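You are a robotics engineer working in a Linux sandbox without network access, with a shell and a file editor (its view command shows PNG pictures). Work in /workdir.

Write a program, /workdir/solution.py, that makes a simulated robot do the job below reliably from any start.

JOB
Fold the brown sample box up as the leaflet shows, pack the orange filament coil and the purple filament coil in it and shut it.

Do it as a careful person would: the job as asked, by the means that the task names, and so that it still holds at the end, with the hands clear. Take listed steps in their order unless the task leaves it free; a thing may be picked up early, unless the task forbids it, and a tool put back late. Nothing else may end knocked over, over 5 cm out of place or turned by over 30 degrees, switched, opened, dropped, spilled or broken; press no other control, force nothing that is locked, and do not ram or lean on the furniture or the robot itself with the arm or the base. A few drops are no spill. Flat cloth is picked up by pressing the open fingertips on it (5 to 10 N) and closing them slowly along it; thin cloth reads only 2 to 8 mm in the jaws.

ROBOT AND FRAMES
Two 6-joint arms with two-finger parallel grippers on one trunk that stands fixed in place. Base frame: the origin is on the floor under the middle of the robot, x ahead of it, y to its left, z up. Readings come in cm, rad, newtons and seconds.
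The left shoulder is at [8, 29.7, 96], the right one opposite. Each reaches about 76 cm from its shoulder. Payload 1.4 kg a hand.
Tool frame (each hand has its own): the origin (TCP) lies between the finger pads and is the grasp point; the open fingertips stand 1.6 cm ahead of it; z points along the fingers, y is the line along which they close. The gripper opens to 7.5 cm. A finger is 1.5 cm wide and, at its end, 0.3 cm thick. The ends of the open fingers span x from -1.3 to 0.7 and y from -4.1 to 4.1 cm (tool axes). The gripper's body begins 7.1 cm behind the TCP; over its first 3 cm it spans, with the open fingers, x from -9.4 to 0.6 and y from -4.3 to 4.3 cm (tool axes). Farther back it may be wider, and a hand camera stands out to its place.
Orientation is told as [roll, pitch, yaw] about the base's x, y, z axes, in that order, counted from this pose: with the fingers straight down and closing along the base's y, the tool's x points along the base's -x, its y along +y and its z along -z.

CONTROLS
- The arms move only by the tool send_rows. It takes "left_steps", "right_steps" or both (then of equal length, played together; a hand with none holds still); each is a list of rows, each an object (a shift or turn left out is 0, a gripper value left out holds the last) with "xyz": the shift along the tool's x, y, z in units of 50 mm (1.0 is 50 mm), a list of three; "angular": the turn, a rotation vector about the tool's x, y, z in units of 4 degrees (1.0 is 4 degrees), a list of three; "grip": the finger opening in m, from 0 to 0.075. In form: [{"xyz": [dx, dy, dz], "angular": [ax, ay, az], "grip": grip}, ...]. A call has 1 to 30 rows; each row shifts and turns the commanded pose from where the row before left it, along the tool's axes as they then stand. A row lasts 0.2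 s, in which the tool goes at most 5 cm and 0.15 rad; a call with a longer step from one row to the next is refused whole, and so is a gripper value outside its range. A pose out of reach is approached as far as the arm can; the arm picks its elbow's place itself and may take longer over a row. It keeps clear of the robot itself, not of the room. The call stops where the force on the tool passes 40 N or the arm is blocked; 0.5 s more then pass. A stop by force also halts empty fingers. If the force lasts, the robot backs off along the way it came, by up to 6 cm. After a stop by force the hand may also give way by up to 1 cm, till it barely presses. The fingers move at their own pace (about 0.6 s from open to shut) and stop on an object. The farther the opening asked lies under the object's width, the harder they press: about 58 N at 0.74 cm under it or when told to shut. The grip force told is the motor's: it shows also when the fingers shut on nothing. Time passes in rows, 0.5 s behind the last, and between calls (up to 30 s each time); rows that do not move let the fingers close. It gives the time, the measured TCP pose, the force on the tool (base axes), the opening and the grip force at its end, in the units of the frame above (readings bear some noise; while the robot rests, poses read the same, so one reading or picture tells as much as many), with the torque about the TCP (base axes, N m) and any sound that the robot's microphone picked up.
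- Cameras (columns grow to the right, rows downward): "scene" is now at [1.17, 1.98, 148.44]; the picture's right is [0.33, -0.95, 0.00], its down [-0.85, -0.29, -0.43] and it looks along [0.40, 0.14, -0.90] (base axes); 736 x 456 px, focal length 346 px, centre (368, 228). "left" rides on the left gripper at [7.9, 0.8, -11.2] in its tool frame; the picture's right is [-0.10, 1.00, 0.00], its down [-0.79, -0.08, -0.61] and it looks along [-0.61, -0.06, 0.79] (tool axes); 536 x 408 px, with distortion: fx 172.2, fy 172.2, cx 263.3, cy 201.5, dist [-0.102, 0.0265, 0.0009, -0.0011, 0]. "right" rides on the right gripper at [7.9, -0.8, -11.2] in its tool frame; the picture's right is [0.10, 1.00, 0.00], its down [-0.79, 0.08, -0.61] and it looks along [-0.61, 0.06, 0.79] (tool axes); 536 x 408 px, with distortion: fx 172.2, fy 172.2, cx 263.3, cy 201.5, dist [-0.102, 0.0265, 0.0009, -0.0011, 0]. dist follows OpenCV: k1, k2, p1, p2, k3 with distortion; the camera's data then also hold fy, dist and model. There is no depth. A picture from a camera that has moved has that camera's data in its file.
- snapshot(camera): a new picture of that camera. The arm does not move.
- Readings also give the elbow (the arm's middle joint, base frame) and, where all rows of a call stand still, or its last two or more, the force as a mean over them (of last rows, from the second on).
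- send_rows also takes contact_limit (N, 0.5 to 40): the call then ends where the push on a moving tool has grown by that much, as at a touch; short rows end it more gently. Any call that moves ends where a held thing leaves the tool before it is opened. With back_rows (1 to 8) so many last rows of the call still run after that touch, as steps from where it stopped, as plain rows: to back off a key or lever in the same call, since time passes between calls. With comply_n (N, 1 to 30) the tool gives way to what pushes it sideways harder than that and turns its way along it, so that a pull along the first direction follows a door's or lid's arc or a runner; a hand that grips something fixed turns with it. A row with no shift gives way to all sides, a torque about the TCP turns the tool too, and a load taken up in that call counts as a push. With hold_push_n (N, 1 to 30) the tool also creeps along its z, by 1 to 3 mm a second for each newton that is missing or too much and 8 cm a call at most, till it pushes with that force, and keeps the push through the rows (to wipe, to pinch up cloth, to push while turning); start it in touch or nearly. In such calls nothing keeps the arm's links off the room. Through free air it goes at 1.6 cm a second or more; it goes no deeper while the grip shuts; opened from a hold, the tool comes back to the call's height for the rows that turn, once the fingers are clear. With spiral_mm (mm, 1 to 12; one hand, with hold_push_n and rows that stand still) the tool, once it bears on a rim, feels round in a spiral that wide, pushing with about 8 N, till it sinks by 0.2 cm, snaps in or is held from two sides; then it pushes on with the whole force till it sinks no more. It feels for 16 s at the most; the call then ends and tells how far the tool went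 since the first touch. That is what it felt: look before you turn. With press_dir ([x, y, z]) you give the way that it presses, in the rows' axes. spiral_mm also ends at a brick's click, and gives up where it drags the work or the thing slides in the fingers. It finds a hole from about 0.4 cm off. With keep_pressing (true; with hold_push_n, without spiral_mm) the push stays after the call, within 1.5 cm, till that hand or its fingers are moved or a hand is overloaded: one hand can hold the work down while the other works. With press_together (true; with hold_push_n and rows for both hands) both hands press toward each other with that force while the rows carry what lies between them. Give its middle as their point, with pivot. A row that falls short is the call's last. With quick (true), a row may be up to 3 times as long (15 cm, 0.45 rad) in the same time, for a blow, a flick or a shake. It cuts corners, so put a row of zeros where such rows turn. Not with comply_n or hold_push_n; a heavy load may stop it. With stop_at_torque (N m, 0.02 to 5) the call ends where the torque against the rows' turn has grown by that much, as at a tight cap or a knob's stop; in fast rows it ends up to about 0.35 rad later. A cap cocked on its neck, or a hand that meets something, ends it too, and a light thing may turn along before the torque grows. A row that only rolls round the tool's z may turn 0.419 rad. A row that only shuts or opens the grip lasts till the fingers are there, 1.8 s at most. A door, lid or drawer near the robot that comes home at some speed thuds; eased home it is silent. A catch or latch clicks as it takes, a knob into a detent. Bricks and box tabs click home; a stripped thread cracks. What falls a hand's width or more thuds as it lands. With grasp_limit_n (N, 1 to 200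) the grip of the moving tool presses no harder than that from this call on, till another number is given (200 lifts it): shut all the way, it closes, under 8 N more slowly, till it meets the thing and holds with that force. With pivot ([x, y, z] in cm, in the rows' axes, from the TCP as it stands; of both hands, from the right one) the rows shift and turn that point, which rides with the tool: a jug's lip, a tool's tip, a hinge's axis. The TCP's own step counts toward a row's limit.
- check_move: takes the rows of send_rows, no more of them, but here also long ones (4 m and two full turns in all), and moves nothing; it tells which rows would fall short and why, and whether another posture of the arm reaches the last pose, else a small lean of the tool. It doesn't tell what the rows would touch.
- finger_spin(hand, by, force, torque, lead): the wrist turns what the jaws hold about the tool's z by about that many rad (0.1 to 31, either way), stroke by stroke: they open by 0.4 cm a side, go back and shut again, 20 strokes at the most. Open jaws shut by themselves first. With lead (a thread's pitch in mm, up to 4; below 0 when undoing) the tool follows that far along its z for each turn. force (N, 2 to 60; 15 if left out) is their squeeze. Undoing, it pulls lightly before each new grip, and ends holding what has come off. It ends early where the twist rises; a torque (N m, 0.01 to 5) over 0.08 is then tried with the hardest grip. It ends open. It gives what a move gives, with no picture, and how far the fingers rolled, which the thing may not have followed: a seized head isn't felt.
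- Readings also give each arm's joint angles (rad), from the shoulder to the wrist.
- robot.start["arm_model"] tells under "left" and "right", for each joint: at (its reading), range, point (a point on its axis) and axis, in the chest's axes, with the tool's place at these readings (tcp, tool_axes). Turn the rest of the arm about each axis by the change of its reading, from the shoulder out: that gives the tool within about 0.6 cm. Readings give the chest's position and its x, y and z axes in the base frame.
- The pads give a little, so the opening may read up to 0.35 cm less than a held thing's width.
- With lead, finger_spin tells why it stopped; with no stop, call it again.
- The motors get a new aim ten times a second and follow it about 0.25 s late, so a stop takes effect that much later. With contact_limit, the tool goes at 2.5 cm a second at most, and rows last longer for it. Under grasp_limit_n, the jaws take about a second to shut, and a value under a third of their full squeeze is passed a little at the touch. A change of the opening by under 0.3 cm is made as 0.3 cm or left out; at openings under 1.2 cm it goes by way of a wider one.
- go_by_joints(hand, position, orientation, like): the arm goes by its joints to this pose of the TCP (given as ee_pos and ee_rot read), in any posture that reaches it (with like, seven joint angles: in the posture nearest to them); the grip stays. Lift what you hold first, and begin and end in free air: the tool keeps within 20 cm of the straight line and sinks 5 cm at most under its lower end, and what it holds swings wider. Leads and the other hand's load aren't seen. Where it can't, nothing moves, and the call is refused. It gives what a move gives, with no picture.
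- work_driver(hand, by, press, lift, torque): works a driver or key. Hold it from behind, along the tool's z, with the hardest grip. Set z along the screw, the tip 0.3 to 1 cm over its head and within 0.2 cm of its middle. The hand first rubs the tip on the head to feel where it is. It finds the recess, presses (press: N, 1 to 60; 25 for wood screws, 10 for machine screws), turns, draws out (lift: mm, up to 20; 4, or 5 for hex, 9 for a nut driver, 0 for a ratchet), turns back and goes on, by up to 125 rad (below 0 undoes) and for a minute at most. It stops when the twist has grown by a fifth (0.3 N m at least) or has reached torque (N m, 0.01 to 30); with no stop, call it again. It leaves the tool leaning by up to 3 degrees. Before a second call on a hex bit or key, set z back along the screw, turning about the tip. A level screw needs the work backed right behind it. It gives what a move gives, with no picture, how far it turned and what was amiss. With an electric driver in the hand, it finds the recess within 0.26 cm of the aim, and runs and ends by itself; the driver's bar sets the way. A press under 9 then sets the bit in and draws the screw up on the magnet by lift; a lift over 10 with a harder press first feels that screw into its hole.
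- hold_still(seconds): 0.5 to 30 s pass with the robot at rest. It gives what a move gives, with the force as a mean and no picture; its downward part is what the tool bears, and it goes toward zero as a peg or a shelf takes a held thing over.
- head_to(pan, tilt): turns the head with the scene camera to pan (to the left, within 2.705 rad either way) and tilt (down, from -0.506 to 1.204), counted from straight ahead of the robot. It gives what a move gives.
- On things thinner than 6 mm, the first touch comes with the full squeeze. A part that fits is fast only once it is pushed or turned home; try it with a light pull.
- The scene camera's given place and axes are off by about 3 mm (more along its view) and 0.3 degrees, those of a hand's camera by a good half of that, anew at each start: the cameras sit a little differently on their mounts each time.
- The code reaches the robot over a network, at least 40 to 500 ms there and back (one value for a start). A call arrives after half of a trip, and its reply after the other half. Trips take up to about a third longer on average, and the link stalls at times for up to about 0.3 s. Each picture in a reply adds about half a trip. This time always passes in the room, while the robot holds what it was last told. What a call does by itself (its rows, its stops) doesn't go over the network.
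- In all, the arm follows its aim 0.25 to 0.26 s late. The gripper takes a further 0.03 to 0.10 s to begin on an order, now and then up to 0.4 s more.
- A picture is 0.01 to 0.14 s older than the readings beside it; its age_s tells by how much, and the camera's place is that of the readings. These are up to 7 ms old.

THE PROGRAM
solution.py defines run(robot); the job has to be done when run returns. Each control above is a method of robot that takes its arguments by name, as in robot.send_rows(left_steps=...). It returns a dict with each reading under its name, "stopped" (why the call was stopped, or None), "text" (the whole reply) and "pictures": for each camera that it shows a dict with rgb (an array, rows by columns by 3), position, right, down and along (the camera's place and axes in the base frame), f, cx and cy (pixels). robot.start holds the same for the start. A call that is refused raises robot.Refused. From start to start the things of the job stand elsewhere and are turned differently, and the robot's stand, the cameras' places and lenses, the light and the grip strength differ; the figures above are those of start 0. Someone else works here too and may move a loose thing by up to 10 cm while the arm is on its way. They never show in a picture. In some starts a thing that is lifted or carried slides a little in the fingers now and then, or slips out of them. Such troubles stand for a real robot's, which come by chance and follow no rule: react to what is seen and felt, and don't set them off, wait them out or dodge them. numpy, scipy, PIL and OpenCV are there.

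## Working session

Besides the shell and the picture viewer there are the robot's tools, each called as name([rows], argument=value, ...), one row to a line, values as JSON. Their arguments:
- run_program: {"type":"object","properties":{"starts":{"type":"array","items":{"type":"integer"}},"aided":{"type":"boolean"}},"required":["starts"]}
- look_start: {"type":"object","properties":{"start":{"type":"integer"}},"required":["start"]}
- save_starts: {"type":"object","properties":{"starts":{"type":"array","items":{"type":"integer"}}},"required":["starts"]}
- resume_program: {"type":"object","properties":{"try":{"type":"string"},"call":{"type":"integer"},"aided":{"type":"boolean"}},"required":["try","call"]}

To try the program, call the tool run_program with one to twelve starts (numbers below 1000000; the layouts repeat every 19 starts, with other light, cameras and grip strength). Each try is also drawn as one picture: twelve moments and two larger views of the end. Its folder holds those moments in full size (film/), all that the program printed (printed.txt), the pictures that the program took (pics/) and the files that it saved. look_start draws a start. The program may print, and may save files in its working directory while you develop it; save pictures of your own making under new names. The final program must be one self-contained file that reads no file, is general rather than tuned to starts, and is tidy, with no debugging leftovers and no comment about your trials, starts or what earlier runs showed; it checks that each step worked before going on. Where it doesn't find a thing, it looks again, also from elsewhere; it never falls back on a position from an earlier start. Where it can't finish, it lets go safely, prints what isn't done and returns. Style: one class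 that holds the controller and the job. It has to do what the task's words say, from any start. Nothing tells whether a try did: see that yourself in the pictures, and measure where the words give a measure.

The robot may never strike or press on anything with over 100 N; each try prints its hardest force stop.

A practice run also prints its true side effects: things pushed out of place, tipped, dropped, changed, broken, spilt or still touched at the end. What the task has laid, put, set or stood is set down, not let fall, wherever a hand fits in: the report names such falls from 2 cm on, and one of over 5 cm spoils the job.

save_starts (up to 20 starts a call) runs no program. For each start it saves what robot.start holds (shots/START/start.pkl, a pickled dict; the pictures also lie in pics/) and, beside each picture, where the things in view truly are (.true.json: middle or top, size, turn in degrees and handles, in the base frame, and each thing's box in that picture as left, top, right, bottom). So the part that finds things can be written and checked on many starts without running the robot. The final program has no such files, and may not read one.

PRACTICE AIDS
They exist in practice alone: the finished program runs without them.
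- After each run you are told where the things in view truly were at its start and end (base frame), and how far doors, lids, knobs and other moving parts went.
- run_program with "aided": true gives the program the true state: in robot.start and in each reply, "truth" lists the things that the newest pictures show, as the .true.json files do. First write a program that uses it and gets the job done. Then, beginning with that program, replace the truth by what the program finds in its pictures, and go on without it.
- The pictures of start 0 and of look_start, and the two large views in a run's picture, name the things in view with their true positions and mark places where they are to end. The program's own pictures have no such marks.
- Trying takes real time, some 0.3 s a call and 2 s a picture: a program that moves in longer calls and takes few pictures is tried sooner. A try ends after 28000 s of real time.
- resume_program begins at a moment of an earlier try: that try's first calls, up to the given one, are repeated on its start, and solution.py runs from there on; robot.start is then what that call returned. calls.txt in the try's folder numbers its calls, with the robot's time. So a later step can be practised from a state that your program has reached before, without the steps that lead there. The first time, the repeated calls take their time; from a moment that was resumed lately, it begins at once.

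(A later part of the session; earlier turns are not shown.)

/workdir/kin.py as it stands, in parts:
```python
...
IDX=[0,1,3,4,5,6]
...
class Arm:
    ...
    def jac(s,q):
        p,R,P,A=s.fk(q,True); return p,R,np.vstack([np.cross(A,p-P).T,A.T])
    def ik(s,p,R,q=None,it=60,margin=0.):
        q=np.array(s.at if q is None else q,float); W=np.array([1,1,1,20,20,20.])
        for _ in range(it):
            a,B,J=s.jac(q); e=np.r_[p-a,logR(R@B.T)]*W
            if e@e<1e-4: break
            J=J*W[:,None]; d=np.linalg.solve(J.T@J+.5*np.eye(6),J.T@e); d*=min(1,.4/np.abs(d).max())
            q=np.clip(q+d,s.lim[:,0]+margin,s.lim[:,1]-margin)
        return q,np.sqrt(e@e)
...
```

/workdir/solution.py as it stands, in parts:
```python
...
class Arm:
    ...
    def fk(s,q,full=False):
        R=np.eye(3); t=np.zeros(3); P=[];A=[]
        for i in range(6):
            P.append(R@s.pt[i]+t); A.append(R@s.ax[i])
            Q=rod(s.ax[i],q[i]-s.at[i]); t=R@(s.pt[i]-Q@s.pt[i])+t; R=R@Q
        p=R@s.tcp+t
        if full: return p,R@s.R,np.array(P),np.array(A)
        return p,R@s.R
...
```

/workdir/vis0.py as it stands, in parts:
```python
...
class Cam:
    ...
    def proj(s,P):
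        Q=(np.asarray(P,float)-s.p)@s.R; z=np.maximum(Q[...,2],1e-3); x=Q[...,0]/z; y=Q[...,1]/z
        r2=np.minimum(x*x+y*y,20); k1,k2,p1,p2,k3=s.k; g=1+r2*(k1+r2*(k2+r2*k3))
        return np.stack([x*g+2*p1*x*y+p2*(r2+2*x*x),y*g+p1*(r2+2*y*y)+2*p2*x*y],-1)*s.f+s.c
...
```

run_program(starts=[2,12], aided=true)

```text
start 2: the program ran to its end; ended at 432 s after 312 calls; force stops 0; side effects: none; picture: runs/004_start2/film.png
truly, at the start (base frame, cm): brown sample box middle [43.1, 3.7, 74.1], turned -8.0 degrees; orange filament coil middle [42.2, -23.3, 74.8], turned -42.0 degrees; brown sample box inside top [43.1, 3.9, 74.3], turned -8.0 degrees; purple filament coil middle [64.9, -17.3, 74.8], turned 81.0 degrees; brown sample box left back ear middle [34.2, 15.8, 74.1], turned to 0.0 degrees (shut 90.0, open 0.0); brown sample box left side middle [32.7, 5.2, 74.1], turned to -0.0 degrees (shut 90.0, open 0.0); brown sample box back wall middle [44.7, 14.7, 74.1], turned to -0.0 degrees (shut 90.0, open 0.0); brown sample box left lid wing middle [36.8, 26.8, 74.1], turned to 0.0 degrees (shut 90.0, open 0.0); brown sample box left front ear middle [31.2, -5.5, 74.1], turned to -0.0 degrees (shut 90.0, open 0.0); brown sample box inner wall middle [40.7, -13.6, 74.1], turned to -0.0 degrees (shut 90.0, open 0.0); brown sample box lid middle [46.1, 25.1, 74.1], turned to 0.0 degrees (shut 90.0, open 0.0); brown sample box wall top middle [41.1, -10.5, 74.1], turned to -0.0 degrees (shut 90.0, open 0.0); brown sample box front wall middle [41.6, -7.3, 74.1], turned to -0.0 degrees (shut 90.0, open 0.0); brown sample box right back ear middle [55.1, 12.9, 74.1], turned to 0.0 degrees (shut 90.0, open 0.0); brown sample box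 right side middle [53.6, 2.2, 74.1], turned to -0.0 degrees (shut 90.0, open 0.0); brown sample box right lid wing middle [55.5, 24.2, 74.1], turned to 0.0 degrees (shut 90.0, open 0.0)
truly, at the end (base frame, cm): brown sample box middle [43.4, 3.3, 74.2], turned -8.0 degrees; orange filament coil middle [42.2, -23.3, 74.8], turned -42.0 degrees; brown sample box inside top [43.4, 3.5, 74.3], turned -8.0 degrees; brown sample box right side middle [53.8, 1.9, 74.2], turned to 0.0 degrees (shut 90.0, open 0.0); brown sample box front wall middle [41.9, -7.7, 74.2], turned to 0.0 degrees (shut 90.0, open 0.0); brown sample box right front ear middle [52.4, -8.7, 74.2], turned to 0.0 degrees (shut 90.0, open 0.0); brown sample box wall top middle [41.5, -10.9, 74.2], turned to 0.0 degrees (shut 90.0, open 0.0); brown sample box left side middle [32.9, 4.7, 74.2], turned to 0.1 degrees (shut 90.0, open 0.0); brown sample box back wall middle [44.8, 14.3, 74.1], turned to -0.0 degrees (shut 90.0, open 0.0); brown sample box inner wall middle [41.0, -14.0, 74.2], turned to -0.0 degrees (shut 90.0, open 0.0); brown sample box left front ear middle [31.5, -6.0, 74.2], turned to 0.0 degrees (shut 90.0, open 0.0); brown sample box right back ear middle [55.2, 12.6, 74.2], turned to 0.0 degrees (shut 90.0, open 0.0); brown sample box left back ear middle [34.3, 15.4, 74.2], turned to 0.1 degrees (shut 90.0, open 0.0); brown sample box left lid wing middle [36.9, 26.3, 74.2], turned to 0.0 degrees (shut 90.0, open 0.0); brown sample box lid middle [46.2, 24.8, 74.1], turned to 0.0 degrees (shut 90.0, open 0.0); brown sample box right lid wing middle [55.6, 23.8, 74.2], turned to 0.0 degrees (shut 90.0, open 0.0)
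truly, parts that move: brown sample box left back ear turns from 90 (shut) to 0 (open) degrees: 0 at the start, 0 to 0.1 on the way, 0.1 at the end; brown sample box left side turns from 90 (shut) to 0 (open) degrees: -0 at the start, -0 to 0.1 on the way, 0.1 at the end; brown sample box back wall turns from 90 (shut) to 0 (open) degrees: -0 at the start, -0.1 to 0.1 on the way, -0 at the end; brown sample box left lid wing turns from 90 (shut) to 0 (open) degrees: 0 at the start, 0 to 0.1 on the way, 0 at the end; brown sample box left front ear turns from 90 (shut) to 0 (open) degrees: -0 at the start, -0 to -0 on the way, 0 at the end; brown sample box inner wall turns from 90 (shut) to 0 (open) degrees: -0 at the start, -0 to -0 on the way, -0 at the end; brown sample box lid turns from 90 (shut) to 0 (open) degrees: 0 at the start, -0.1 to 0.1 on the way, 0 at the end; brown sample box wall top turns from 90 (shut) to 0 (open) degrees: -0 at the start, -0 to -0 on the way, 0 at the end
left 1 -2 0.17110227012840085 [-1.6, 0.0, 7.9]  box[0.  0.  0.1]0/0
left 2 -2 0.3801622794366608 [-0.7, 0.8, 6.9]  box[0.  0.  0.1]0/0
left 3 -2 0.3342644985965251 [-1.2, 1.6, 5.2]  box[0.  0.  0.1]0/0
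left 4 -2 0.4060530331338583 [-4.2, 2.1, 7.9]  box[ 0.  -0.2  0.1]0/0
left 5 -2 0.25195994090013585 [-1.0, -0.7, 6.4]  box[-0.1 -0.2  0.1]0/0
left 6 -1 0.48262003439702994 [-2.4, 1.7, 6.8]  box[-0.1 -0.2  0.1]0/0
left 7 -2 0.5384932646574327 [-2.6, 1.8, 6.9]  box[-0.1 -0.3  0.1]0/0
left 8 -2 0.267415184626941 [-3.0, 0.9, 12.2]  box[-0.1 -0.2  0.2]0/0
left 9 -2 0.6097303412443154 [-2.6, 1.3, 10.4]  box[ 0.6 -0.5  0.1]0/0
left 10 -2 0.5110261979744735 [-3.1, 1.0, 9.2]  box[ 0.5 -0.5  0.1]0/0
left 11 -2 0.27970870987829244 [-2.7, 1.2, 5.7]  box[ 0.5 -0.5  0.1]0/0
left 12 -2 0.21398292180407452 [-1.6, 0.2, 6.8]  box[ 0.4 -0.5  0.1]0/0
left 13 -2 0.31235162859033494 [-1.8, 1.5, 10.3]  box[ 0.4 -0.5  0.2]0/0
left 14 -2 0.39607439802192346 [0.0, -0.1, 8.0]  box[ 0.4 -0.5  0.1]0/0
left 15 -2 0.37206363172974477 [-2.1, -0.3, 7.1]  box[ 0.4 -0.5  0.1]0/0
left 16 -2 0.39351368643745843 [-1.5, 0.4, 6.6]  box[ 0.3 -0.5  0.1]0/0
right 1 -2 0.4450648428860404 [-4.3, -2.9, 7.8]  box[ 0.3 -0.4  0.1]1/0
right 2 -2 1.2665952988724172 [-1.8, -2.2, 9.5]  box[ 0.3 -0.5  0.1]1/0
right 3 -2 0.33731713641819283 [-2.9, -2.5, 6.1]  box[ 0.2 -0.5  0.1]1/0
right 4 0 0.37050315951870516 [8.7, 6.5, 2.8]  box[ 0.2 -0.5  0.1]0/0
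right 5 0 2.0324674259011317 [-2.8, -3.1, 9.5]  box[ 0.5 -0.2  0.1]1/0
right 6 -2 0.48246551892731304 [-1.5, 0.3, 5.5]  box[ 0.4 -0.2  0.1]1/0
right 7 -2 0.9406506559207486 [-0.2, -0.4, 6.9]  box[ 0.4 -0.2  0.1]1/0
right 8 -1 0.991913198561079 [-1.9, -0.8, 7.5]  box[ 0.4 -0.2  0.1]1/0
right 9 0 0.6866847610427982 [6.4, 7.2, 3.3]  box[ 0.4 -0.4  0.1]1/0
right 10 -2 0.7330836627320849 [-1.6, -1.6, 9.3]  box[ 0.3 -0.3  0.1]1/0
right 11 -1 0.8703371239052444 [0.0, -0.6, 5.6]  box[ 0.4 -0.4  0.1]1/0
right 12 -2 0.34788682298112406 [0.4, -1.5, 6.1]  box[ 0.4 -0.4  0.1]1/0
right 13 -2 0.6797670643452278 [0.2, -1.4, 10.4]  box[ 0.3 -0.4  0.2]1/0
right 14 -2 0.22849971451582007 [0.0, 0.1, 5.1]  box[ 0.3 -0.4  0.1]0/0
right 15 -2 0.2022466740171751 [0.9, 1.4, 6.1]  box[ 0.3 -0.5  0.1]0/0
right 16 -1 1.7470114719544796 [-1.3, -2.2, 8.8]  box[ 0.3 -0.3  0.1]0/0

start 12: the program ran to its end; ended at 296 s after 314 calls; force stops 0; side effects: none; picture: runs/004_start12/film.png
truly, at the start (base frame, cm): brown sample box middle [36.4, 14.1, 74.2], turned -5.0 degrees; orange filament coil middle [32.3, -21.4, 74.8], turned 78.0 degrees; brown sample box inside top [36.4, 14.3, 74.3], turned -5.0 degrees; purple filament coil middle [61.8, -16.3, 74.8], turned -154.0 degrees; brown sample box left side middle [25.9, 15.0, 74.2], turned to -0.0 degrees (shut 90.0, open 0.0); brown sample box left front ear middle [25.0, 4.3, 74.2], turned to 0.0 degrees (shut 90.0, open 0.0); brown sample box front wall middle [35.5, 3.1, 74.2], turned to 0.0 degrees (shut 90.0, open 0.0); brown sample box wall top middle [35.2, -0.1, 74.2], turned to -0.0 degrees (shut 90.0, open 0.0); brown sample box inner wall middle [35.0, -3.3, 74.2], turned to -0.0 degrees (shut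 90.0, open 0.0); brown sample box left back ear middle [26.8, 25.7, 74.2], turned to -0.0 degrees (shut 90.0, open 0.0); brown sample box back wall middle [37.3, 25.2, 74.2], turned to -0.1 degrees (shut 90.0, open 0.0); brown sample box right side middle [46.9, 13.3, 74.2], turned to -0.0 degrees (shut 90.0, open 0.0); brown sample box right front ear middle [46.0, 2.5, 74.2], turned to 0.0 degrees (shut 90.0, open 0.0); brown sample box right back ear middle [47.8, 24.0, 74.2], turned to -0.0 degrees (shut 90.0, open 0.0); brown sample box lid middle [38.2, 35.7, 74.2], turned to 0.0 degrees (shut 90.0, open 0.0); brown sample box left lid wing middle [28.8, 36.8, 74.2], turned to -0.0 degrees (shut 90.0, open 0.0)
truly, at the end (base frame, cm): brown sample box middle [37.4, 13.7, 74.1], turned -5.0 degrees; orange filament coil middle [32.3, -21.4, 74.8], turned 78.0 degrees; brown sample box inside top [37.4, 13.8, 74.3], turned -5.0 degrees; purple filament coil middle [61.8, -16.3, 74.8], turned -154.0 degrees; brown sample box right side middle [47.9, 12.8, 74.2], turned to 0.1 degrees (shut 90.0, open 0.0); brown sample box front wall middle [36.5, 2.6, 74.2], turned to 0.0 degrees (shut 90.0, open 0.0); brown sample box left side middle [26.9, 14.5, 74.2], turned to 0.1 degrees (shut 90.0, open 0.0); brown sample box back wall middle [38.3, 24.7, 74.2], turned to 0.0 degrees (shut 90.0, open 0.0); brown sample box right front ear middle [47.1, 2.1, 74.2], turned to 0.0 degrees (shut 90.0, open 0.0); brown sample box wall top middle [36.3, -0.6, 74.2], turned to 0.0 degrees (shut 90.0, open 0.0); brown sample box right back ear middle [48.8, 23.6, 74.2], turned to 0.1 degrees (shut 90.0, open 0.0); brown sample box left front ear middle [26.0, 3.8, 74.2],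 turned to 0.0 degrees (shut 90.0, open 0.0); brown sample box inner wall middle [36.0, -3.8, 74.2], turned to -0.0 degrees (shut 90.0, open 0.0); brown sample box left back ear middle [27.7, 25.2, 74.2], turned to 0.1 degrees (shut 90.0, open 0.0); brown sample box left lid wing middle [29.7, 36.3, 74.2], turned to 0.2 degrees (shut 90.0, open 0.0); brown sample box lid middle [39.1, 35.2, 74.2], turned to -0.0 degrees (shut 90.0, open 0.0)
truly, parts that move: brown sample box left side turns from 90 (shut) to 0 (open) degrees: -0 at the start, -0 to 0.1 on the way, 0.1 at the end; brown sample box left front ear turns from 90 (shut) to 0 (open) degrees: 0 at the start, 0 to 0 on the way, 0 at the end; brown sample box front wall turns from 90 (shut) to 0 (open) degrees: 0 at the start, 0 to 0.1 on the way, 0 at the end; brown sample box wall top turns from 90 (shut) to 0 (open) degrees: -0 at the start, -0 to -0 on the way, 0 at the end; brown sample box inner wall turns from 90 (shut) to 0 (open) degrees: -0 at the start, -0 to -0 on the way, -0 at the end; brown sample box left back ear turns from 90 (shut) to 0 (open) degrees: -0 at the start, -0 to 0.1 on the way, 0.1 at the end; brown sample box back wall turns from 90 (shut) to 0 (open) degrees: -0.1 at the start, -0.1 to 0.1 on the way, 0 at the end; brown sample box right side turns from 90 (shut) to 0 (open) degrees: -0 at the start, -0 to 0.1 on the way, 0.1 at the end
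left 1 -2 0.10100725269117561 [-1.1, -0.9, 8.2]  box[0.  0.  0.2]0/0
left 2 -2 0.05114293692857075 [-1.8, -0.4, 11.6]  box[0.  0.  0.1]0/0
left 3 -2 -0.011818939557926456 [-1.5, -0.7, 8.4]  box[0.  0.  0.1]0/0
left 4 -2 0.2500425516722373 [-0.8, 2.0, 13.0]  box[-0.   0.1  0.1]0/0
left 5 -2 0.15193004170430413 [-2.2, 1.7, 7.9]  box[-0.1  0.1  0.1]0/0
left 6 -2 0.15363999125933958 [-1.1, 0.6, 8.1]  box[-0.1  0.1  0.1]0/0
left 7 -1 0.991307217143131 [-2.4, 1.5, 8.8]  box[-0.1 -0.   0.1]0/0
left 8 -2 -0.054314949042520766 [-0.3, -0.7, 8.6]  box[-0.1 -0.   0.2]0/0
left 9 -2 0.21811595284069085 [-3.2, -0.4, 12.4]  box[-0.2 -0.   0.2]0/0
left 10 -2 0.06053091507661179 [-3.3, 0.5, 8.2]  box[-0.2  0.1  0.1]0/0
left 11 -1 0.5202827921008151 [-4.4, 2.0, 17.4]  box[ 0.2 -0.1  0.1]0/0
left 12 -2 0.36184891756145987 [-1.5, -0.1, 10.7]  box[ 0.2 -0.1  0.1]0/0
left 13 -1 1.1917345757336193 [-2.3, 1.9, 8.5]  box[ 0.1 -0.1  0.1]0/0
left 14 -2 0.13438211518027288 [-4.4, -0.9, 20.7]  box[ 0.1 -0.1  0.2]0/0
left 15 -2 0.2886604527415102 [-1.2, 0.1, 8.3]  box[ 0.1 -0.1  0.1]0/0
left 16 -1 0.5881520225511849 [-5.3, 5.4, 21.5]  box[ 0.7 -0.4  0.1]0/0
right 1 -2 1.0454373464170317 [-4.4, -4.6, 11.6]  box[1.3 0.3 0.1]1/0
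right 2 -1 0.8931055152830538 [-1.3, -2.7, 7.8]  box[1.3 0.3 0.1]1/0
right 3 -2 0.8261448698867042 [-1.7, -1.3, 8.6]  box[1.2 0.2 0.1]1/0
right 4 -2 0.8552792768006015 [-0.3, -1.4, 7.8]  box[1.2 0.2 0.1]1/0
right 5 -3 0.28498706096358717 [-0.2, 0.5, 7.8]  box[1.2 0.1 0.1]1/0
right 6 -2 1.0391325656891581 [-0.5, -0.6, 6.1]  box[ 1.1 -0.   0.1]0/0
right 7 -1 1.0455491038841842 [-1.2, -2.0, 6.6]  box[1.3 0.1 0.1]1/0
right 8 -2 1.0449770657603352 [-0.2, -0.4, 6.8]  box[1.3 0.  0.1]1/0
right 9 -1 0.9344808157408977 [-0.6, -0.4, 7.5]  box[1.3 0.  0.1]1/0
right 10 -2 0.7009563531487117 [-1.2, -1.9, 7.5]  box[1.2 0.  0.1]1/0
right 11 -1 0.9665022880546275 [-0.9, -1.6, 6.8]  box[ 1.2 -0.1  0.1]1/0
right 12 -2 0.43697565794140303 [-0.8, -0.6, 6.1]  box[ 1.2 -0.1  0.2]1/0
right 13 -2 0.5408308145407119 [-0.3, -2.2, 8.8]  box[ 1.1 -0.1  0.1]1/0
right 14 -2 0.6134227985408103 [-5.6, -6.0, 6.5]  box[ 1.1 -0.2  0.1]1/0
right 15 -2 0.2811678517400793 [-0.3, 1.2, 4.9]  box[ 1.1 -0.2  0.2]1/0
right 16 -1 1.140763378866751 [-1.3, -1.2, 5.7]  box[ 1.1 -0.3  0.1]1/0
```

```bash
cd /workdir; cat > fr.py <<'E'
from kin import *; import pickle; from lib0 import rpy2R
np.set_printoptions(precision=3,suppress=True,linewidth=200)
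for run in('runs/004_start2','runs/004_start12'):
  log=pickle.load(open(run+'/log.pkl','rb'))
  for h in('left','right'):
    A=Arm(log[0],h); D=[];prev=None
    for r in log[1:]:
        if r['pictures']: continue
        q=np.array(r[h+'_joint angles'])[IDX]; qc,e=A.ik(*r['cmd'][h],q)
        p,R,J=A.jac(q); J=J.copy(); J[:3]/=100
        tau=J.T@np.r_[r[h+'_contact_force'],r[h+'_wrist_torque']]
        if prev is not None and np.abs(qc-prev).max()>1e-3: D.append(np.r_[q-qc,qc-prev,tau,r['cmd'][h][0][2],q])
        prev=qc
    D=np.array(D); print(run,h,len(D))
    for j in range(6):
        fr=D[D[:,18]>78]
        up=fr[fr[:,6+j]>.08,j]; dn=fr[fr[:,6+j]<-.08,j]
        Xm=np.c_[D[:,j],np.ones(len(D))]; k=np.linalg.lstsq(Xm,D[:,12+j],rcond=None)[0]
        print(' J',j+1,'up %.4f +-%.4f  dn %.4f +-%.4f'%(up.mean(),up.std(),dn.mean(),dn.std()),'tau=',k,'res %.3f'%(Xm@k-D[:,12+j]).std())
E
python3 fr.py
```

```text
runs/004_start2 left 128
 J 1 up -0.0060 +-0.0028  dn 0.0011 +-0.0032 tau= [38.656  0.107] res 0.311
 J 2 up -0.0252 +-0.0043  dn 0.0194 +-0.0061 tau= [34.813 -0.001] res 0.775
 J 3 up -0.0131 +-0.0074  dn 0.0228 +-0.0091 tau= [50.591 -0.098] res 0.563
 J 4 up -0.0367 +-0.0115  dn 0.0224 +-0.0114 tau= [-6.548  0.215] res 0.603
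 J 5 up -0.0297 +-0.0081  dn 0.0253 +-0.0175 tau= [-0.254 -0.036] res 0.154
 J 6 up -0.0368 +-0.0080  dn 0.0236 +-0.0081 tau= [4.326 0.032] res 0.075
runs/004_start2 right 120
 J 1 up -0.0051 +-0.0033  dn 0.0024 +-0.0018 tau= [28.908 -0.007] res 0.289
 J 2 up -0.0145 +-0.0273  dn 0.0292 +-0.0098 tau= [19.866 -0.701] res 1.133
 J 3 up -0.0189 +-0.0072  dn 0.0162 +-0.0156 tau= [61.05   0.079] res 0.831
 J 4 up -0.0453 +-0.0295  dn 0.0233 +-0.0111 tau= [-12.541  -0.03 ] res 1.007
 J 5 up -0.0229 +-0.0020  dn 0.0226 +-0.0083 tau= [ 2.039 -0.002] res 0.148
 J 6 up -0.0274 +-0.0081  dn 0.0323 +-0.0067 tau= [2.129 0.024] res 0.115
runs/004_start12 left 125
 J 1 up -0.0025 +-0.0023  dn 0.0034 +-0.0034 tau= [28.123 -0.012] res 0.217
 J 2 up -0.0220 +-0.0046  dn 0.0200 +-0.0077 tau= [34.124 -0.056] res 0.739
 J 3 up -0.0124 +-0.0133  dn 0.0169 +-0.0065 tau= [49.124  0.08 ] res 0.504
 J 4 up -0.0365 +-0.0113  dn 0.0296 +-0.0122 tau= [0.458 0.221] res 0.598
 J 5 up -0.0206 +-0.0083  dn 0.0309 +-0.0108 tau= [ 0.816 -0.036] res 0.154
 J 6 up -0.0356 +-0.0040  dn 0.0267 +-0.0050 tau= [ 4.436 -0.004] res 0.089
runs/004_start12 right 125
 J 1 up -0.0038 +-0.0023  dn 0.0052 +-0.0022 tau= [35.764 -0.052] res 0.291
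 J 2 up -0.0268 +-0.0066  dn 0.0255 +-0.0087 tau= [31.55  -0.254] res 0.931
 J 3 up -0.0135 +-0.0071  dn 0.0243 +-0.0143 tau= [51.438 -0.202] res 0.638
 J 4 up -0.0373 +-0.0119  dn 0.0291 +-0.0099 tau= [-12.581   0.15 ] res 0.698
 J 5 up -0.0181 +-0.0122  dn 0.0280 +-0.0099 tau= [3.801 0.003] res 0.173
 J 6 up -0.0302 +-0.0068  dn 0.0307 +-0.0086 tau= [2.193 0.   ] res 0.086
```

```bash
cd /workdir; mkdir -p src; cat > src/a_head.py <<'E'
"""Fold a flat mailer box, pack two filament coils in it and shut it.

Lengths are in cm. The box frame has its origin on the table under the middle of the box's floor:
u runs towards the far side wall, v towards the lid, w up. Side -1 is near the robot, side +1 far.
"""
import cv2
import numpy as np
from scipy.spatial.transform import Rotation

TABLE = 74.0
CARD = 0.3
HANDS = ("left", "right")
DOWN = np.diag([-1.0, 1.0, -1.0])
JOINTS = [0, 1, 3, 4, 5, 6]


def unit(vector):
    vector = np.asarray(vector, float)
    return vector / np.maximum(np.linalg.norm(vector, axis=-1, keepdims=True), 1e-9)


def turn(rotvec):
    """The rotation matrix of a rotation vector."""
    return cv2.Rodrigues(np.asarray(rotvec, float))[0]


def rotvec(matrix):
    return Rotation.from_matrix(matrix).as_rotvec()


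def about(axis, degrees):
    return turn(unit(axis) * np.radians(degrees))


def yawed(degrees):
    return about([0, 0, 1], degrees)


def nearest_rotation(matrix):
    left, _, right = np.linalg.svd(np.asarray(matrix, float))
    return left @ right


def box_panels():
    """name: (parent, a point on the crease, the crease's axis, outline), all on the flat blank."""
    def mirrored(half):
        return half + [(-u, v) for u, v in reversed(half)]

    panels = {
        "floor": (None, (0, 0), (1, 0), mirrored([(7.65, -8.15), (7.65, 8.15)])),
        "front": ("floor", (0, -8.15), (-1, 0), mirrored([(7.65, -13.96), (7.65, -8.15)])),
        "top": ("front", (0, -13.96), (-1, 0), mirrored([(7.35, -14.64), (7.35, -13.96)])),
        "inner": ("top", (0, -14.64), (-1, 0), mirrored([(7.15, -20.25), (7.3, -14.64)])),
        "back": ("floor", (0, 8.15), (1, 0), mirrored([(7.65, 8.15), (7.65, 13.97)])),
        "lid": ("back", (0, 13.97), (1, 0), mirrored([(7.2, 13.97), (7.2, 29.29)])),
        "flap": ("lid", (0, 29.29), (1, 0), mirrored([(6.75, 29.29), (5.6, 34.3)])),
    }
    side = [(7.65, -7.82), (13.45, -7.82), (13.45, 7.82), (7.65, 7.82)]
    ear = [(7.95, 7.82), (13.25, 7.82), (13.25, 12.1), (12.2, 13.72), (7.95, 13.72)]
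    wing = [(7.2, 14.55), (8.2, 14.7), (9.3, 15.4), (10.9, 17.4), (12.2, 19.9), (12.2, 26.6), (7.2, 28.6)]
    for s in (-1, 1):
        panels["side", s] = ("floor", (7.65 * s, 0), (0, -s), [(s * u, v) for u, v in side])
        panels["wing", s] = ("lid", (7.2 * s, 0), (0, -s), [(s * u, v) for u, v in wing])
        for end in (-1, 1):
            panels["ear", s, end] = (("side", s), (0, 7.82 * end), (end, 0), [(s * u, end * v) for u, v in ear])
    return panels


PANELS = box_panels()


def panel_frames(folds):
    """name: (rotation, shift) that carry a point of the flat blank's mid-plane into the box frame."""
    frames = {None: (np.eye(3), np.array([0, 0, CARD / 2]))}
    for name, (parent, point, axis, _) in PANELS.items():
        rotation, shift = frames[parent]
        fold = about([*axis, 0], folds.get(name, 0.0))
        point = np.array([*point, 0.0])
        frames[name] = (rotation @ fold, shift + rotation @ (point - fold @ point))
    return frames


def panel_sides(name):
    """The start, end and outward normal of each side of a panel's outline."""
    corners = np.array(PANELS[name][3], float)
    ends = np.roll(corners, -1, 0)
    normals = unit((ends - corners)[:, ::-1])  * [1, -1]
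    normals *= np.sign(((corners - corners.mean(0)) * normals).sum(1))[:, None]
    return corners, ends, normals


def edge_samples(spacing):
    """Points along cut edges and creases: panel, point, direction, outward normal, is a crease."""
    def on_crease(name, point):
        _, origin, axis, outline = PANELS[name]
        off = np.subtract(outline + [point], origin)
        across, along = off @ [axis[1], -axis[0]], off @ axis
        hinged = along[:-1][np.abs(across[:-1]) < 0.01]
        return name != "floor" and abs(across[-1]) < 0.01 and hinged.min() < along[-1] < hinged.max()

    found = []
    for index, name in enumerate(PANELS):
        children = [child for child in PANELS if PANELS[child][0] == name]
        for start, end, normal in zip(*panel_sides(name)):
            length = np.linalg.norm(end - start)
            count = int(length / spacing)
            for part in (np.arange(count) + 0.5) / max(count, 1):
                point = start + part * (end - start)
                if not any(on_crease(child, point) for child in children):
                    found.append((index, [*point, 0], [*unit(end - start), 0], [*normal, 0], on_crease(name, point)))
    return [np.array(column) for column in zip(*found)]


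SIDES = {name: panel_sides(name) for name in PANELS}
SAMPLES = edge_samples(0.9)
E
cat > trk.py <<'E'
exec(open('src/a_head.py').read())
import pickle
np.set_printoptions(precision=2,suppress=True,linewidth=200)
from vis0 import Cam
NAMES=list(PANELS)
TN={'front wall':'front','wall top':'top','inner wall':'inner','back wall':'back','lid':'lid','lid flap':'flap','left side':('side',-1),'right side':('side',1),'left lid wing':('wing',-1),'right lid wing':('wing',1),'left back ear':('ear',-1,1),'right back ear':('ear',1,1),'left front ear':('ear',-1,-1),'right front ear':('ear',1,-1)}
def place(box,folds):
    """sample points, tangents, outward normals, face normals in the base frame"""
    fr=panel_frames(folds); B=yawed(box[2]); c=np.array([box[0],box[1],TABLE])
    Rs=np.array([B@fr[n][0] for n in PANELS]); ts=np.array([B@fr[n][1]+c for n in PANELS])
    i,p,t,n,cr=SAMPLES
    f=lambda v:np.einsum('nij,nj->ni',Rs[i],v)
    return f(p)+ts[i],f(t),f(n),Rs[i][:,:,2],Rs,ts
def features(rgb):
    L=np.log(cv2.GaussianBlur(rgb.astype(np.float32),(0,0),.6)+12)
    return np.dstack([L.mean(2),2*(L[...,0]-L[...,2]),3*(L[...,1]-(L[...,0]+L[...,2])/2)]).astype(np.float32)
def measure(cam,F,box,folds,reach):
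    P,T,N,Z,Rs,ts=place(box,folds); i,_,_,_,cr=SAMPLES
    view=cam.p-P; dist=np.linalg.norm(view,axis=1); view/=dist[:,None]
    face=Z*np.sign((Z*view).sum(1))[:,None]
    ok=((P-cam.p)@cam.R[:,2]>.3*dist)
    for k,name in enumerate(PANELS):
        a=(P-ts[k])@Rs[k]; b=(cam.p-ts[k])@Rs[k]
        s=a[:,2]/np.where(abs(a[:,2]-b[2])<1e-6,1e-6,a[:,2]-b[2]); x=a[:,:2]+s[:,None]*(b[:2]-a[:,:2])
        c,_,n=SIDES[name]
        ok&=~((abs(a[:,2])>.2)&(s>0)&(s<1)&(i!=k)&(((x[:,None]-c)*n).sum(2).max(1)<.3))
    seen_side=((N*view).sum(1)>0)&~cr
    top=cam.proj(P+face*CARD/2); Q=P+face*CARD/2*(~seen_side)[:,None]
    uv=cam.proj(Q); t=cam.proj(Q+.1*T)-uv; t=unit(t); n=t[:,::-1]*[1,-1]
    n*=np.sign(((cam.proj(Q+.1*N)-uv)*n).sum(1)+1e-9)[:,None]
    half=abs(((top-uv)*n).sum(1))
    scale=np.clip(.13*cam.f/dist,.75,2.)
    H,W=F.shape[:2]; ok&=(uv>5).all(1)&(uv<[W-5,H-5]).all(1)
    k=np.flatnonzero(ok)
    if len(k)<5: return None
    off=np.arange(-reach,reach+.01,.5)
    def prof(d):
        m=uv[k,None,None]+(off[None,:]+d[:,None])[:,:,None,None]*n[k,None,None]+(np.linspace(-2.4,2.4,5)[None,:]*scale[k,None])[:,None,:,None]*t[k,None,None]
        m=m.reshape(len(k),-1,2).astype(np.float32)
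        return cv2.remap(F,m,None,cv2.INTER_LINEAR,borderMode=cv2.BORDER_REPLICATE).reshape(len(k),len(off),5,3).mean(2)
    w=scale[k]*1.5; h=half[k]
    a,b,c,d=prof(-h-w),prof(np.zeros(len(k))),prof(h+w),prof(-h-2*w)
    e=prof(2*w)
    step=np.linalg.norm(a-c,axis=2)
    dark=np.maximum(np.minimum(a[...,0],c[...,0])-b[...,0],0)
    ridge=np.maximum((d[...,0]+e[...,0])/2-b[...,0]-abs(d[...,0]-e[...,0])/4,0)
    bend=np.array([abs(folds.get(nm,0)) for nm in PANELS])[i[k]]
    resp=np.where((cr[k]&(bend<20))[:,None],2.5*ridge,step+2*dark)
    card=(a[...,1]>.25)&(c[...,1]>.15)
    return k,uv[k],n[k],Q[k],off,np.sqrt(resp)*card
def fitcam(cam,box,folds,reaches=(20,12,6,3,2),sp=1.,sr=.06,F=None):
    F=features(cam.rgb) if F is None else F
    p0,R0=cam.p.copy(),cam.R.copy(); x=np.zeros(6); W=np.array([1/sp]*3+[1/sr]*3)
    def setx(x): cam.p=p0+x[:3]; cam.R=turn(x[3:])@R0
    for reach in reaches:
        m=measure(cam,F,box,folds,reach)
        if m is None: return None
        k,uv,n,Q,off,resp=m
        J=[]
        for j in range(6):
            d=np.zeros(6); d[j]=1e-3; setx(x+d); J.append(((cam.proj(Q)-uv)*n).sum(1)/1e-3)
        J=np.array(J).T; dx=np.zeros(6)
        resp=np.maximum(resp-np.median(resp,axis=1,keepdims=True)*(reach>5)-.12,0)
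        if reach>=20:
            g=np.radians(np.arange(-6,6.1,.5)); C=np.zeros((len(g),len(g),7,6)); 
            C[...,3:]=g[:,None,None,None]*cam.R[:,0]+g[None,:,None,None]*cam.R[:,1]+np.radians(np.arange(-4.5,4.6,1.5))[None,None,:,None]*cam.R[:,2]
            C=C.reshape(-1,6); sm=cv2.blur(cv2.dilate(resp,np.ones((1,7))),(7,1))
            idx=np.clip(np.rint((C@J.T+reach)*2).astype(int),0,len(off)-1)
            dx=C[sm[np.arange(len(k)),idx].sum(1).argmax()]
        else:
          for sg in (reach/2,reach/2,reach/3,reach/3):
            r=off[None]-(J@dx)[:,None]
            pk=(resp*np.exp(-r*r/(2*max(sg,1.5)**2))); b=pk.argmax(1); ar=np.arange(len(k))
            loc=resp**4*(abs(off[None]-off[b][:,None])<1.6); y=(loc*off).sum(1)/(loc.sum(1)+1e-12)
            r=y-J@dx; w=np.minimum(resp[ar,b]/.2,1)/(1+(r/max(sg/2,.6))**2)
            A=J.T@(J*w[:,None])+np.diag(W*W); dx=np.linalg.solve(A,J.T@(w*y)-W*W*x)
        x=x+dx; setx(x)
    return x,w,r,(k,uv+n*y[:,None]),np.linalg.inv(A)
def draw(cam,box,folds,obs=None,sc=2):
    im=cv2.resize(cam.rgb[...,::-1],None,fx=sc,fy=sc,interpolation=cv2.INTER_CUBIC); P=place(box,folds)[0]
    for p,z in zip(cam.proj(P),(P-cam.p)@cam.R[:,2]):
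        if z>1 and abs(p).max()<2000: cv2.circle(im,tuple(((p+.5)*sc).astype(int).tolist()),1,(255,0,0),-1)
    if obs is not None:
        for p,w in zip(obs[3][1],obs[1]): cv2.circle(im,tuple(((p+.5)*sc).astype(int).tolist()),2,(0,255,0) if w>.4 else (0,0,255),-1)
    return im
def truebox(r,T={}):
    for t in r['truth']: T[t['name']]=t
    b=T['brown sample box']; c=np.array(b['centre']); now={t['name']:t for t in r['truth']}
    num=0; 
    for nm,v in(('lid',21.64),('inner wall',-17.5),('front wall',-11.06),('back wall',11.09),('lid flap',31.71)):
        t=now.get('brown sample box '+nm)
        if t and abs(t['centre'][2]-74.15)<.15: d=(np.array(t['centre'])-c)*v; num=num+complex(d[1],-d[0])
    yaw=np.degrees(np.angle(num)) if abs(num)>200 else b['yaw']
    return np.array([c[0],c[1],yaw]),{TN[k[17:]]:t['now'] for k,t in T.items() if k[17:] in TN}
E
cat > cal.py <<'E'
from trk import *; import time
out=[];ims=[]
for run in('runs/004_start2','runs/004_start12'):
    log=pickle.load(open(run+'/log.pkl','rb')); t0=time.time()
    for i,r in enumerate(log[1:]):
        for h,p in r['pictures'].items():
            box,folds=truebox(r); cam=Cam(p); c0=Cam(p); o=fitcam(cam,box,folds,reaches=(30,16,12,8,6,4,3,3))
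            if o is None: continue
            out.append(dict(run=run,h=h,touch='touch' in r or 'touch' in log[i],q=r[h+'_joint angles'],pos=r[h+'_ee_pos'],rot=r[h+'_ee_rot'],cmd=r['cmd'][h],F=r[h+'_contact_force'],c0=(c0.p,c0.R),c=(cam.p,cam.R),cov=o[4],n=(o[1]>.4).sum(),N=len(o[1])))
            if len(out)%11 in(0,): ims.append(draw(cam,box,folds,o,1.2))
    print(time.time()-t0)
pickle.dump(out,open('cal.pkl','wb'))
cv2.imwrite('v/a.png',np.vstack([np.hstack(ims[i:i+3]) for i in(0,3,6)]))
print([(o['n'].item(),o['N']) for o in out[::4]])
E
python3 cal.py
```

```text
8.752266645431519
8.569357872009277
[(285, 394), (214, 276), (218, 373), (222, 314), (211, 279), (217, 350), (252, 308), (202, 231), (199, 391), (229, 391), (223, 369), (197, 307), (62, 374), (314, 398), (176, 394), (79, 393), (248, 398), (264, 360), (281, 357), (263, 362), (171, 212), (240, 301), (241, 349), (217, 315), (221, 368), (252, 381), (200, 381), (208, 376), (302, 392), (291, 398), (241, 391), (187, 398)]
```

View /workdir/v/a.png

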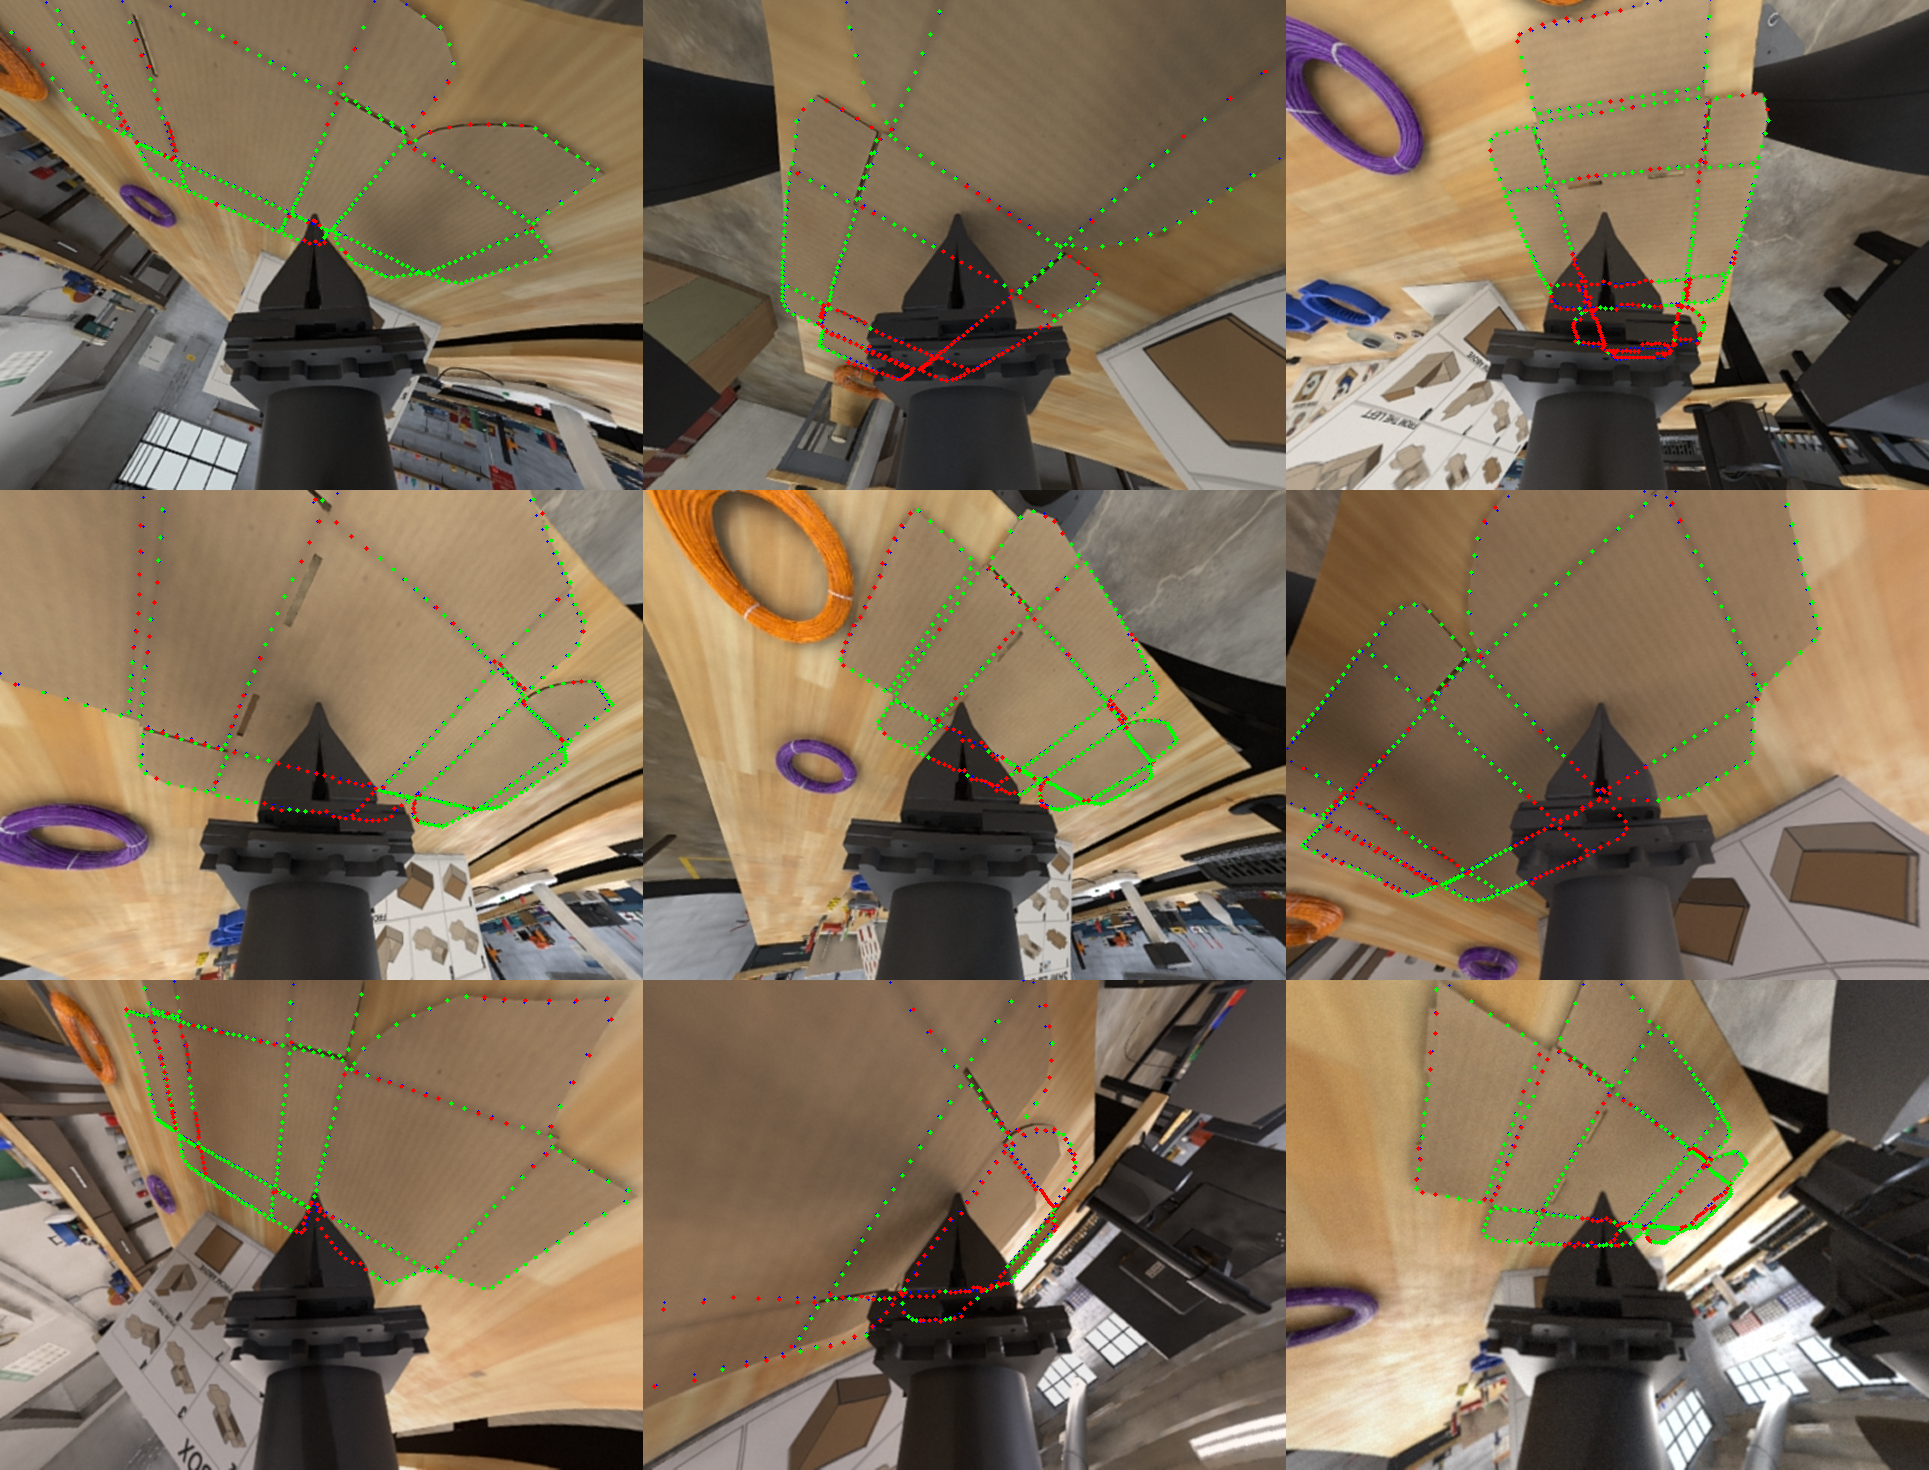

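```bash
cd /workdir; cat > cal2.py <<'E'
from trk import *; from kin import Arm,IDX; from lib0 import rpy2R
import matplotlib
E
python3 cal2.py 2>&1 | tail -1; cat > cal2.py <<'E'
from trk import *; from kin import Arm,IDX; from lib0 import rpy2R
D=pickle.load(open('cal.pkl','rb'))
def grav(A,q):
    p,R,P,X=A.fk(q,True)
    com=[(P[1]+P[2])/2,(P[2]+P[3])/2,(P[3]+P[4])/2,P[5],P[5]+R[:,2]*3.5]; m=[1.4,.9,.45,.4,.7]
    return np.array([sum(np.cross(com[k]-P[j],[0,0,-9.81*m[k]])@X[j] for k in range(max(j-1,0),5))/100 for j in range(6)])
rows=[]
for run in('runs/004_start2','runs/004_start12'):
  st=pickle.load(open(run+'/log.pkl','rb'))[0]
  for h in('left','right'):
    A=Arm(st,h); S=[]
    for d in D:
        if d['run']!=run or d['h']!=h or d['n']<150: continue
        q=np.array(d['q'])[IDX]; p,R=A.fk(q); Q=d['c'][1]@d['c0'][1].T
        pt=d['c'][0]+Q@(p-d['c0'][0]); Rt=Q@R
        qt,e=A.ik(pt,Rt,q); qc,_=A.ik(*d['cmd'],q)
        S.append(np.r_[np.degrees(qt-q),grav(A,q),d['touch'],pt+Rt[:,2]*1.6-p-R[:,2]*1.6,np.degrees(rotvec(Q))])
        rows.append((run,h,d['touch'],pt,Rt,d['F'],d['n'],S[-1],np.degrees(qc-q)))
    S=np.array(S); fr=S[S[:,12]==0]; to=S[S[:,12]==1]
    print(run,h,len(fr)); print(' free dq',fr[:,:6].mean(0),fr[:,:6].std(0),'tip',fr[:,13:16].mean(0),fr[:,13:16].std(0)); print(' touch dq',to[:,:6].mean(0),to[:,:6].std(0),'tip',to[:,13:16].mean(0),to[:,13:16].std(0))
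    for j in range(1,6):
        X=np.c_[fr[:,6+j],np.ones(len(fr))]; k=np.linalg.lstsq(X,fr[:,j],rcond=None)[0]; print('   J',j+1,k,'%.2f'%(X@k-fr[:,j]).std(),'tau',fr[:,6+j].min().round(2),fr[:,6+j].max().round(2))
pickle.dump(rows,open('cal2.pkl','wb'))
for run in('runs/004_start2','runs/004_start12'):
  for h in('left','right'):
    print(run,h,' '.join('(%.0f,%.0f:%.2f)'%(np.degrees(np.arctan2(-Rt[2,0],-Rt[2,2])),np.degrees(np.arcsin(-Rt[2,1])),pt[2]-74.3) for r_,h_,t,pt,Rt,F,n,_,_ in sorted(rows,key=lambda r:-r[4][2,0]) if r_==run and h_==h and t))
E
python3 cal2.py
```

```text
ModuleNotFoundError: No module named 'matplotlib'
runs/004_start2 left 16
 free dq [ 0.13 -0.6   0.57 -0.31  0.48 -1.98] [0.25 0.23 0.4  0.28 0.17 0.27] tip [0.02 0.18 0.14] [0.22 0.18 0.1 ]
 touch dq [ 0.09 -0.84  0.76 -0.28  0.46 -2.02] [0.23 0.16 0.31 0.23 0.19 0.2 ] tip [0.01 0.22 0.29] [0.18 0.14 0.09]
   J 2 [ 0.11 -1.71] 0.19 tau 7.63 12.25
   J 3 [-0.02  0.68] 0.40 tau 4.65 5.16
   J 4 [ 0.25 -0.36] 0.27 tau -0.16 0.86
   J 5 [-0.29  0.5 ] 0.17 tau -0.34 0.36
   J 6 [48810.33    -1.96] 0.25 tau -0.0 0.0
runs/004_start2 right 12
 free dq [-1.46  5.11 -7.95  7.96  0.45 -3.3 ] [0.34 1.27 2.8  1.37 0.55 0.4 ] tip [ 0.39 -1.61 -0.73] [0.32 0.32 0.4 ]
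 touch dq [ -1.48   5.48 -10.05   9.8    0.45  -3.43] [0.34 1.9  3.7  1.81 0.31 0.39] tip [ 0.47 -1.64 -0.37] [0.23 0.41 0.34]
   J 2 [ 0.85 -4.3 ] 0.64 tau 8.7 12.94
   J 3 [-5.02 17.37] 2.65 tau 4.81 5.35
   J 4 [-3.34  9.32] 1.03 tau 0.02 0.99
   J 5 [0.67 0.4 ] 0.54 tau -0.17 0.24
   J 6 [-58341.63     -3.24] 0.40 tau -0.0 0.0
runs/004_start12 left 15
 free dq [ 1.93 -0.84  0.39 -0.4   4.18  2.55] [0.28 0.32 0.33 0.63 0.44 0.25] tip [ 0.13 -0.01  0.2 ] [0.28 0.2  0.34]
 touch dq [ 1.85 -1.06  0.59 -0.35  4.17  2.55] [0.27 0.37 0.47 0.4  0.35 0.13] tip [ 0.1  -0.03  0.34] [0.24 0.2  0.29]
   J 2 [ 0.16 -2.17] 0.21 tau 4.92 10.2
   J 3 [-1.14  5.26] 0.22 tau 3.77 4.59
   J 4 [ 1.47 -0.37] 0.36 tau -0.59 0.75
   J 5 [1.64 4.14] 0.35 tau -0.25 0.34
   J 6 [-12316.69      2.55] 0.25 tau -0.0 0.0
runs/004_start12 right 16
 free dq [-0.47  1.87 -2.9   3.16  2.17  0.18] [0.16 0.92 1.86 0.94 0.36 0.27] tip [ 0.62 -0.94 -0.42] [0.1  0.22 0.19]
 touch dq [-0.49  1.48 -2.97  3.54  2.3   0.16] [0.1  0.61 1.18 0.59 0.21 0.15] tip [ 0.69 -0.91 -0.2 ] [0.07 0.16 0.16]
   J 2 [ 0.53 -4.01] 0.70 tau 9.63 12.79
   J 3 [ 0.01 -2.97] 1.86 tau 4.92 5.55
   J 4 [-1.64  4.06] 0.85 tau 0.05 1.0
   J 5 [2.46 2.03] 0.28 tau -0.11 0.23
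   J 6 [3814.06    0.17] 0.27 tau -0.0 0.0
runs/004_start2 left (-6,-3:1.95) (-5,7:1.83) (-1,-20:1.85) (3,-1:1.89) (8,37:1.56) (8,19:1.73) (13,17:1.83) (15,1:1.83) (15,-3:1.98) (18,-13:1.85) (20,20:1.73) (34,-17:1.77) (34,12:1.83)
runs/004_start2 right (-10,-16:1.54) (-7,16:1.57) (-6,4:1.54) (-6,-26:1.40) (-2,-0:1.52) (-2,-9:1.57) (1,4:1.53) (2,-4:1.47) (7,-5:1.56) (8,-22:1.48) (13,-17:1.64) (20,-3:1.67) (24,14:1.68)
runs/004_start12 left (-14,-0:1.98) (-8,-14:1.92) (-7,33:1.66) (-6,-29:1.68) (2,-5:1.86) (4,6:1.82) (5,-5:1.83) (13,-1:1.90) (15,22:1.80) (30,15:1.84)
runs/004_start12 right (-3,-16:1.71) (-0,2:1.69) (5,-27:1.63) (6,-1:1.79) (10,-27:1.72) (11,-4:1.75) (11,6:1.79) (17,-18:1.77) (19,-11:1.87) (20,-4:1.86) (22,4:1.87)
```

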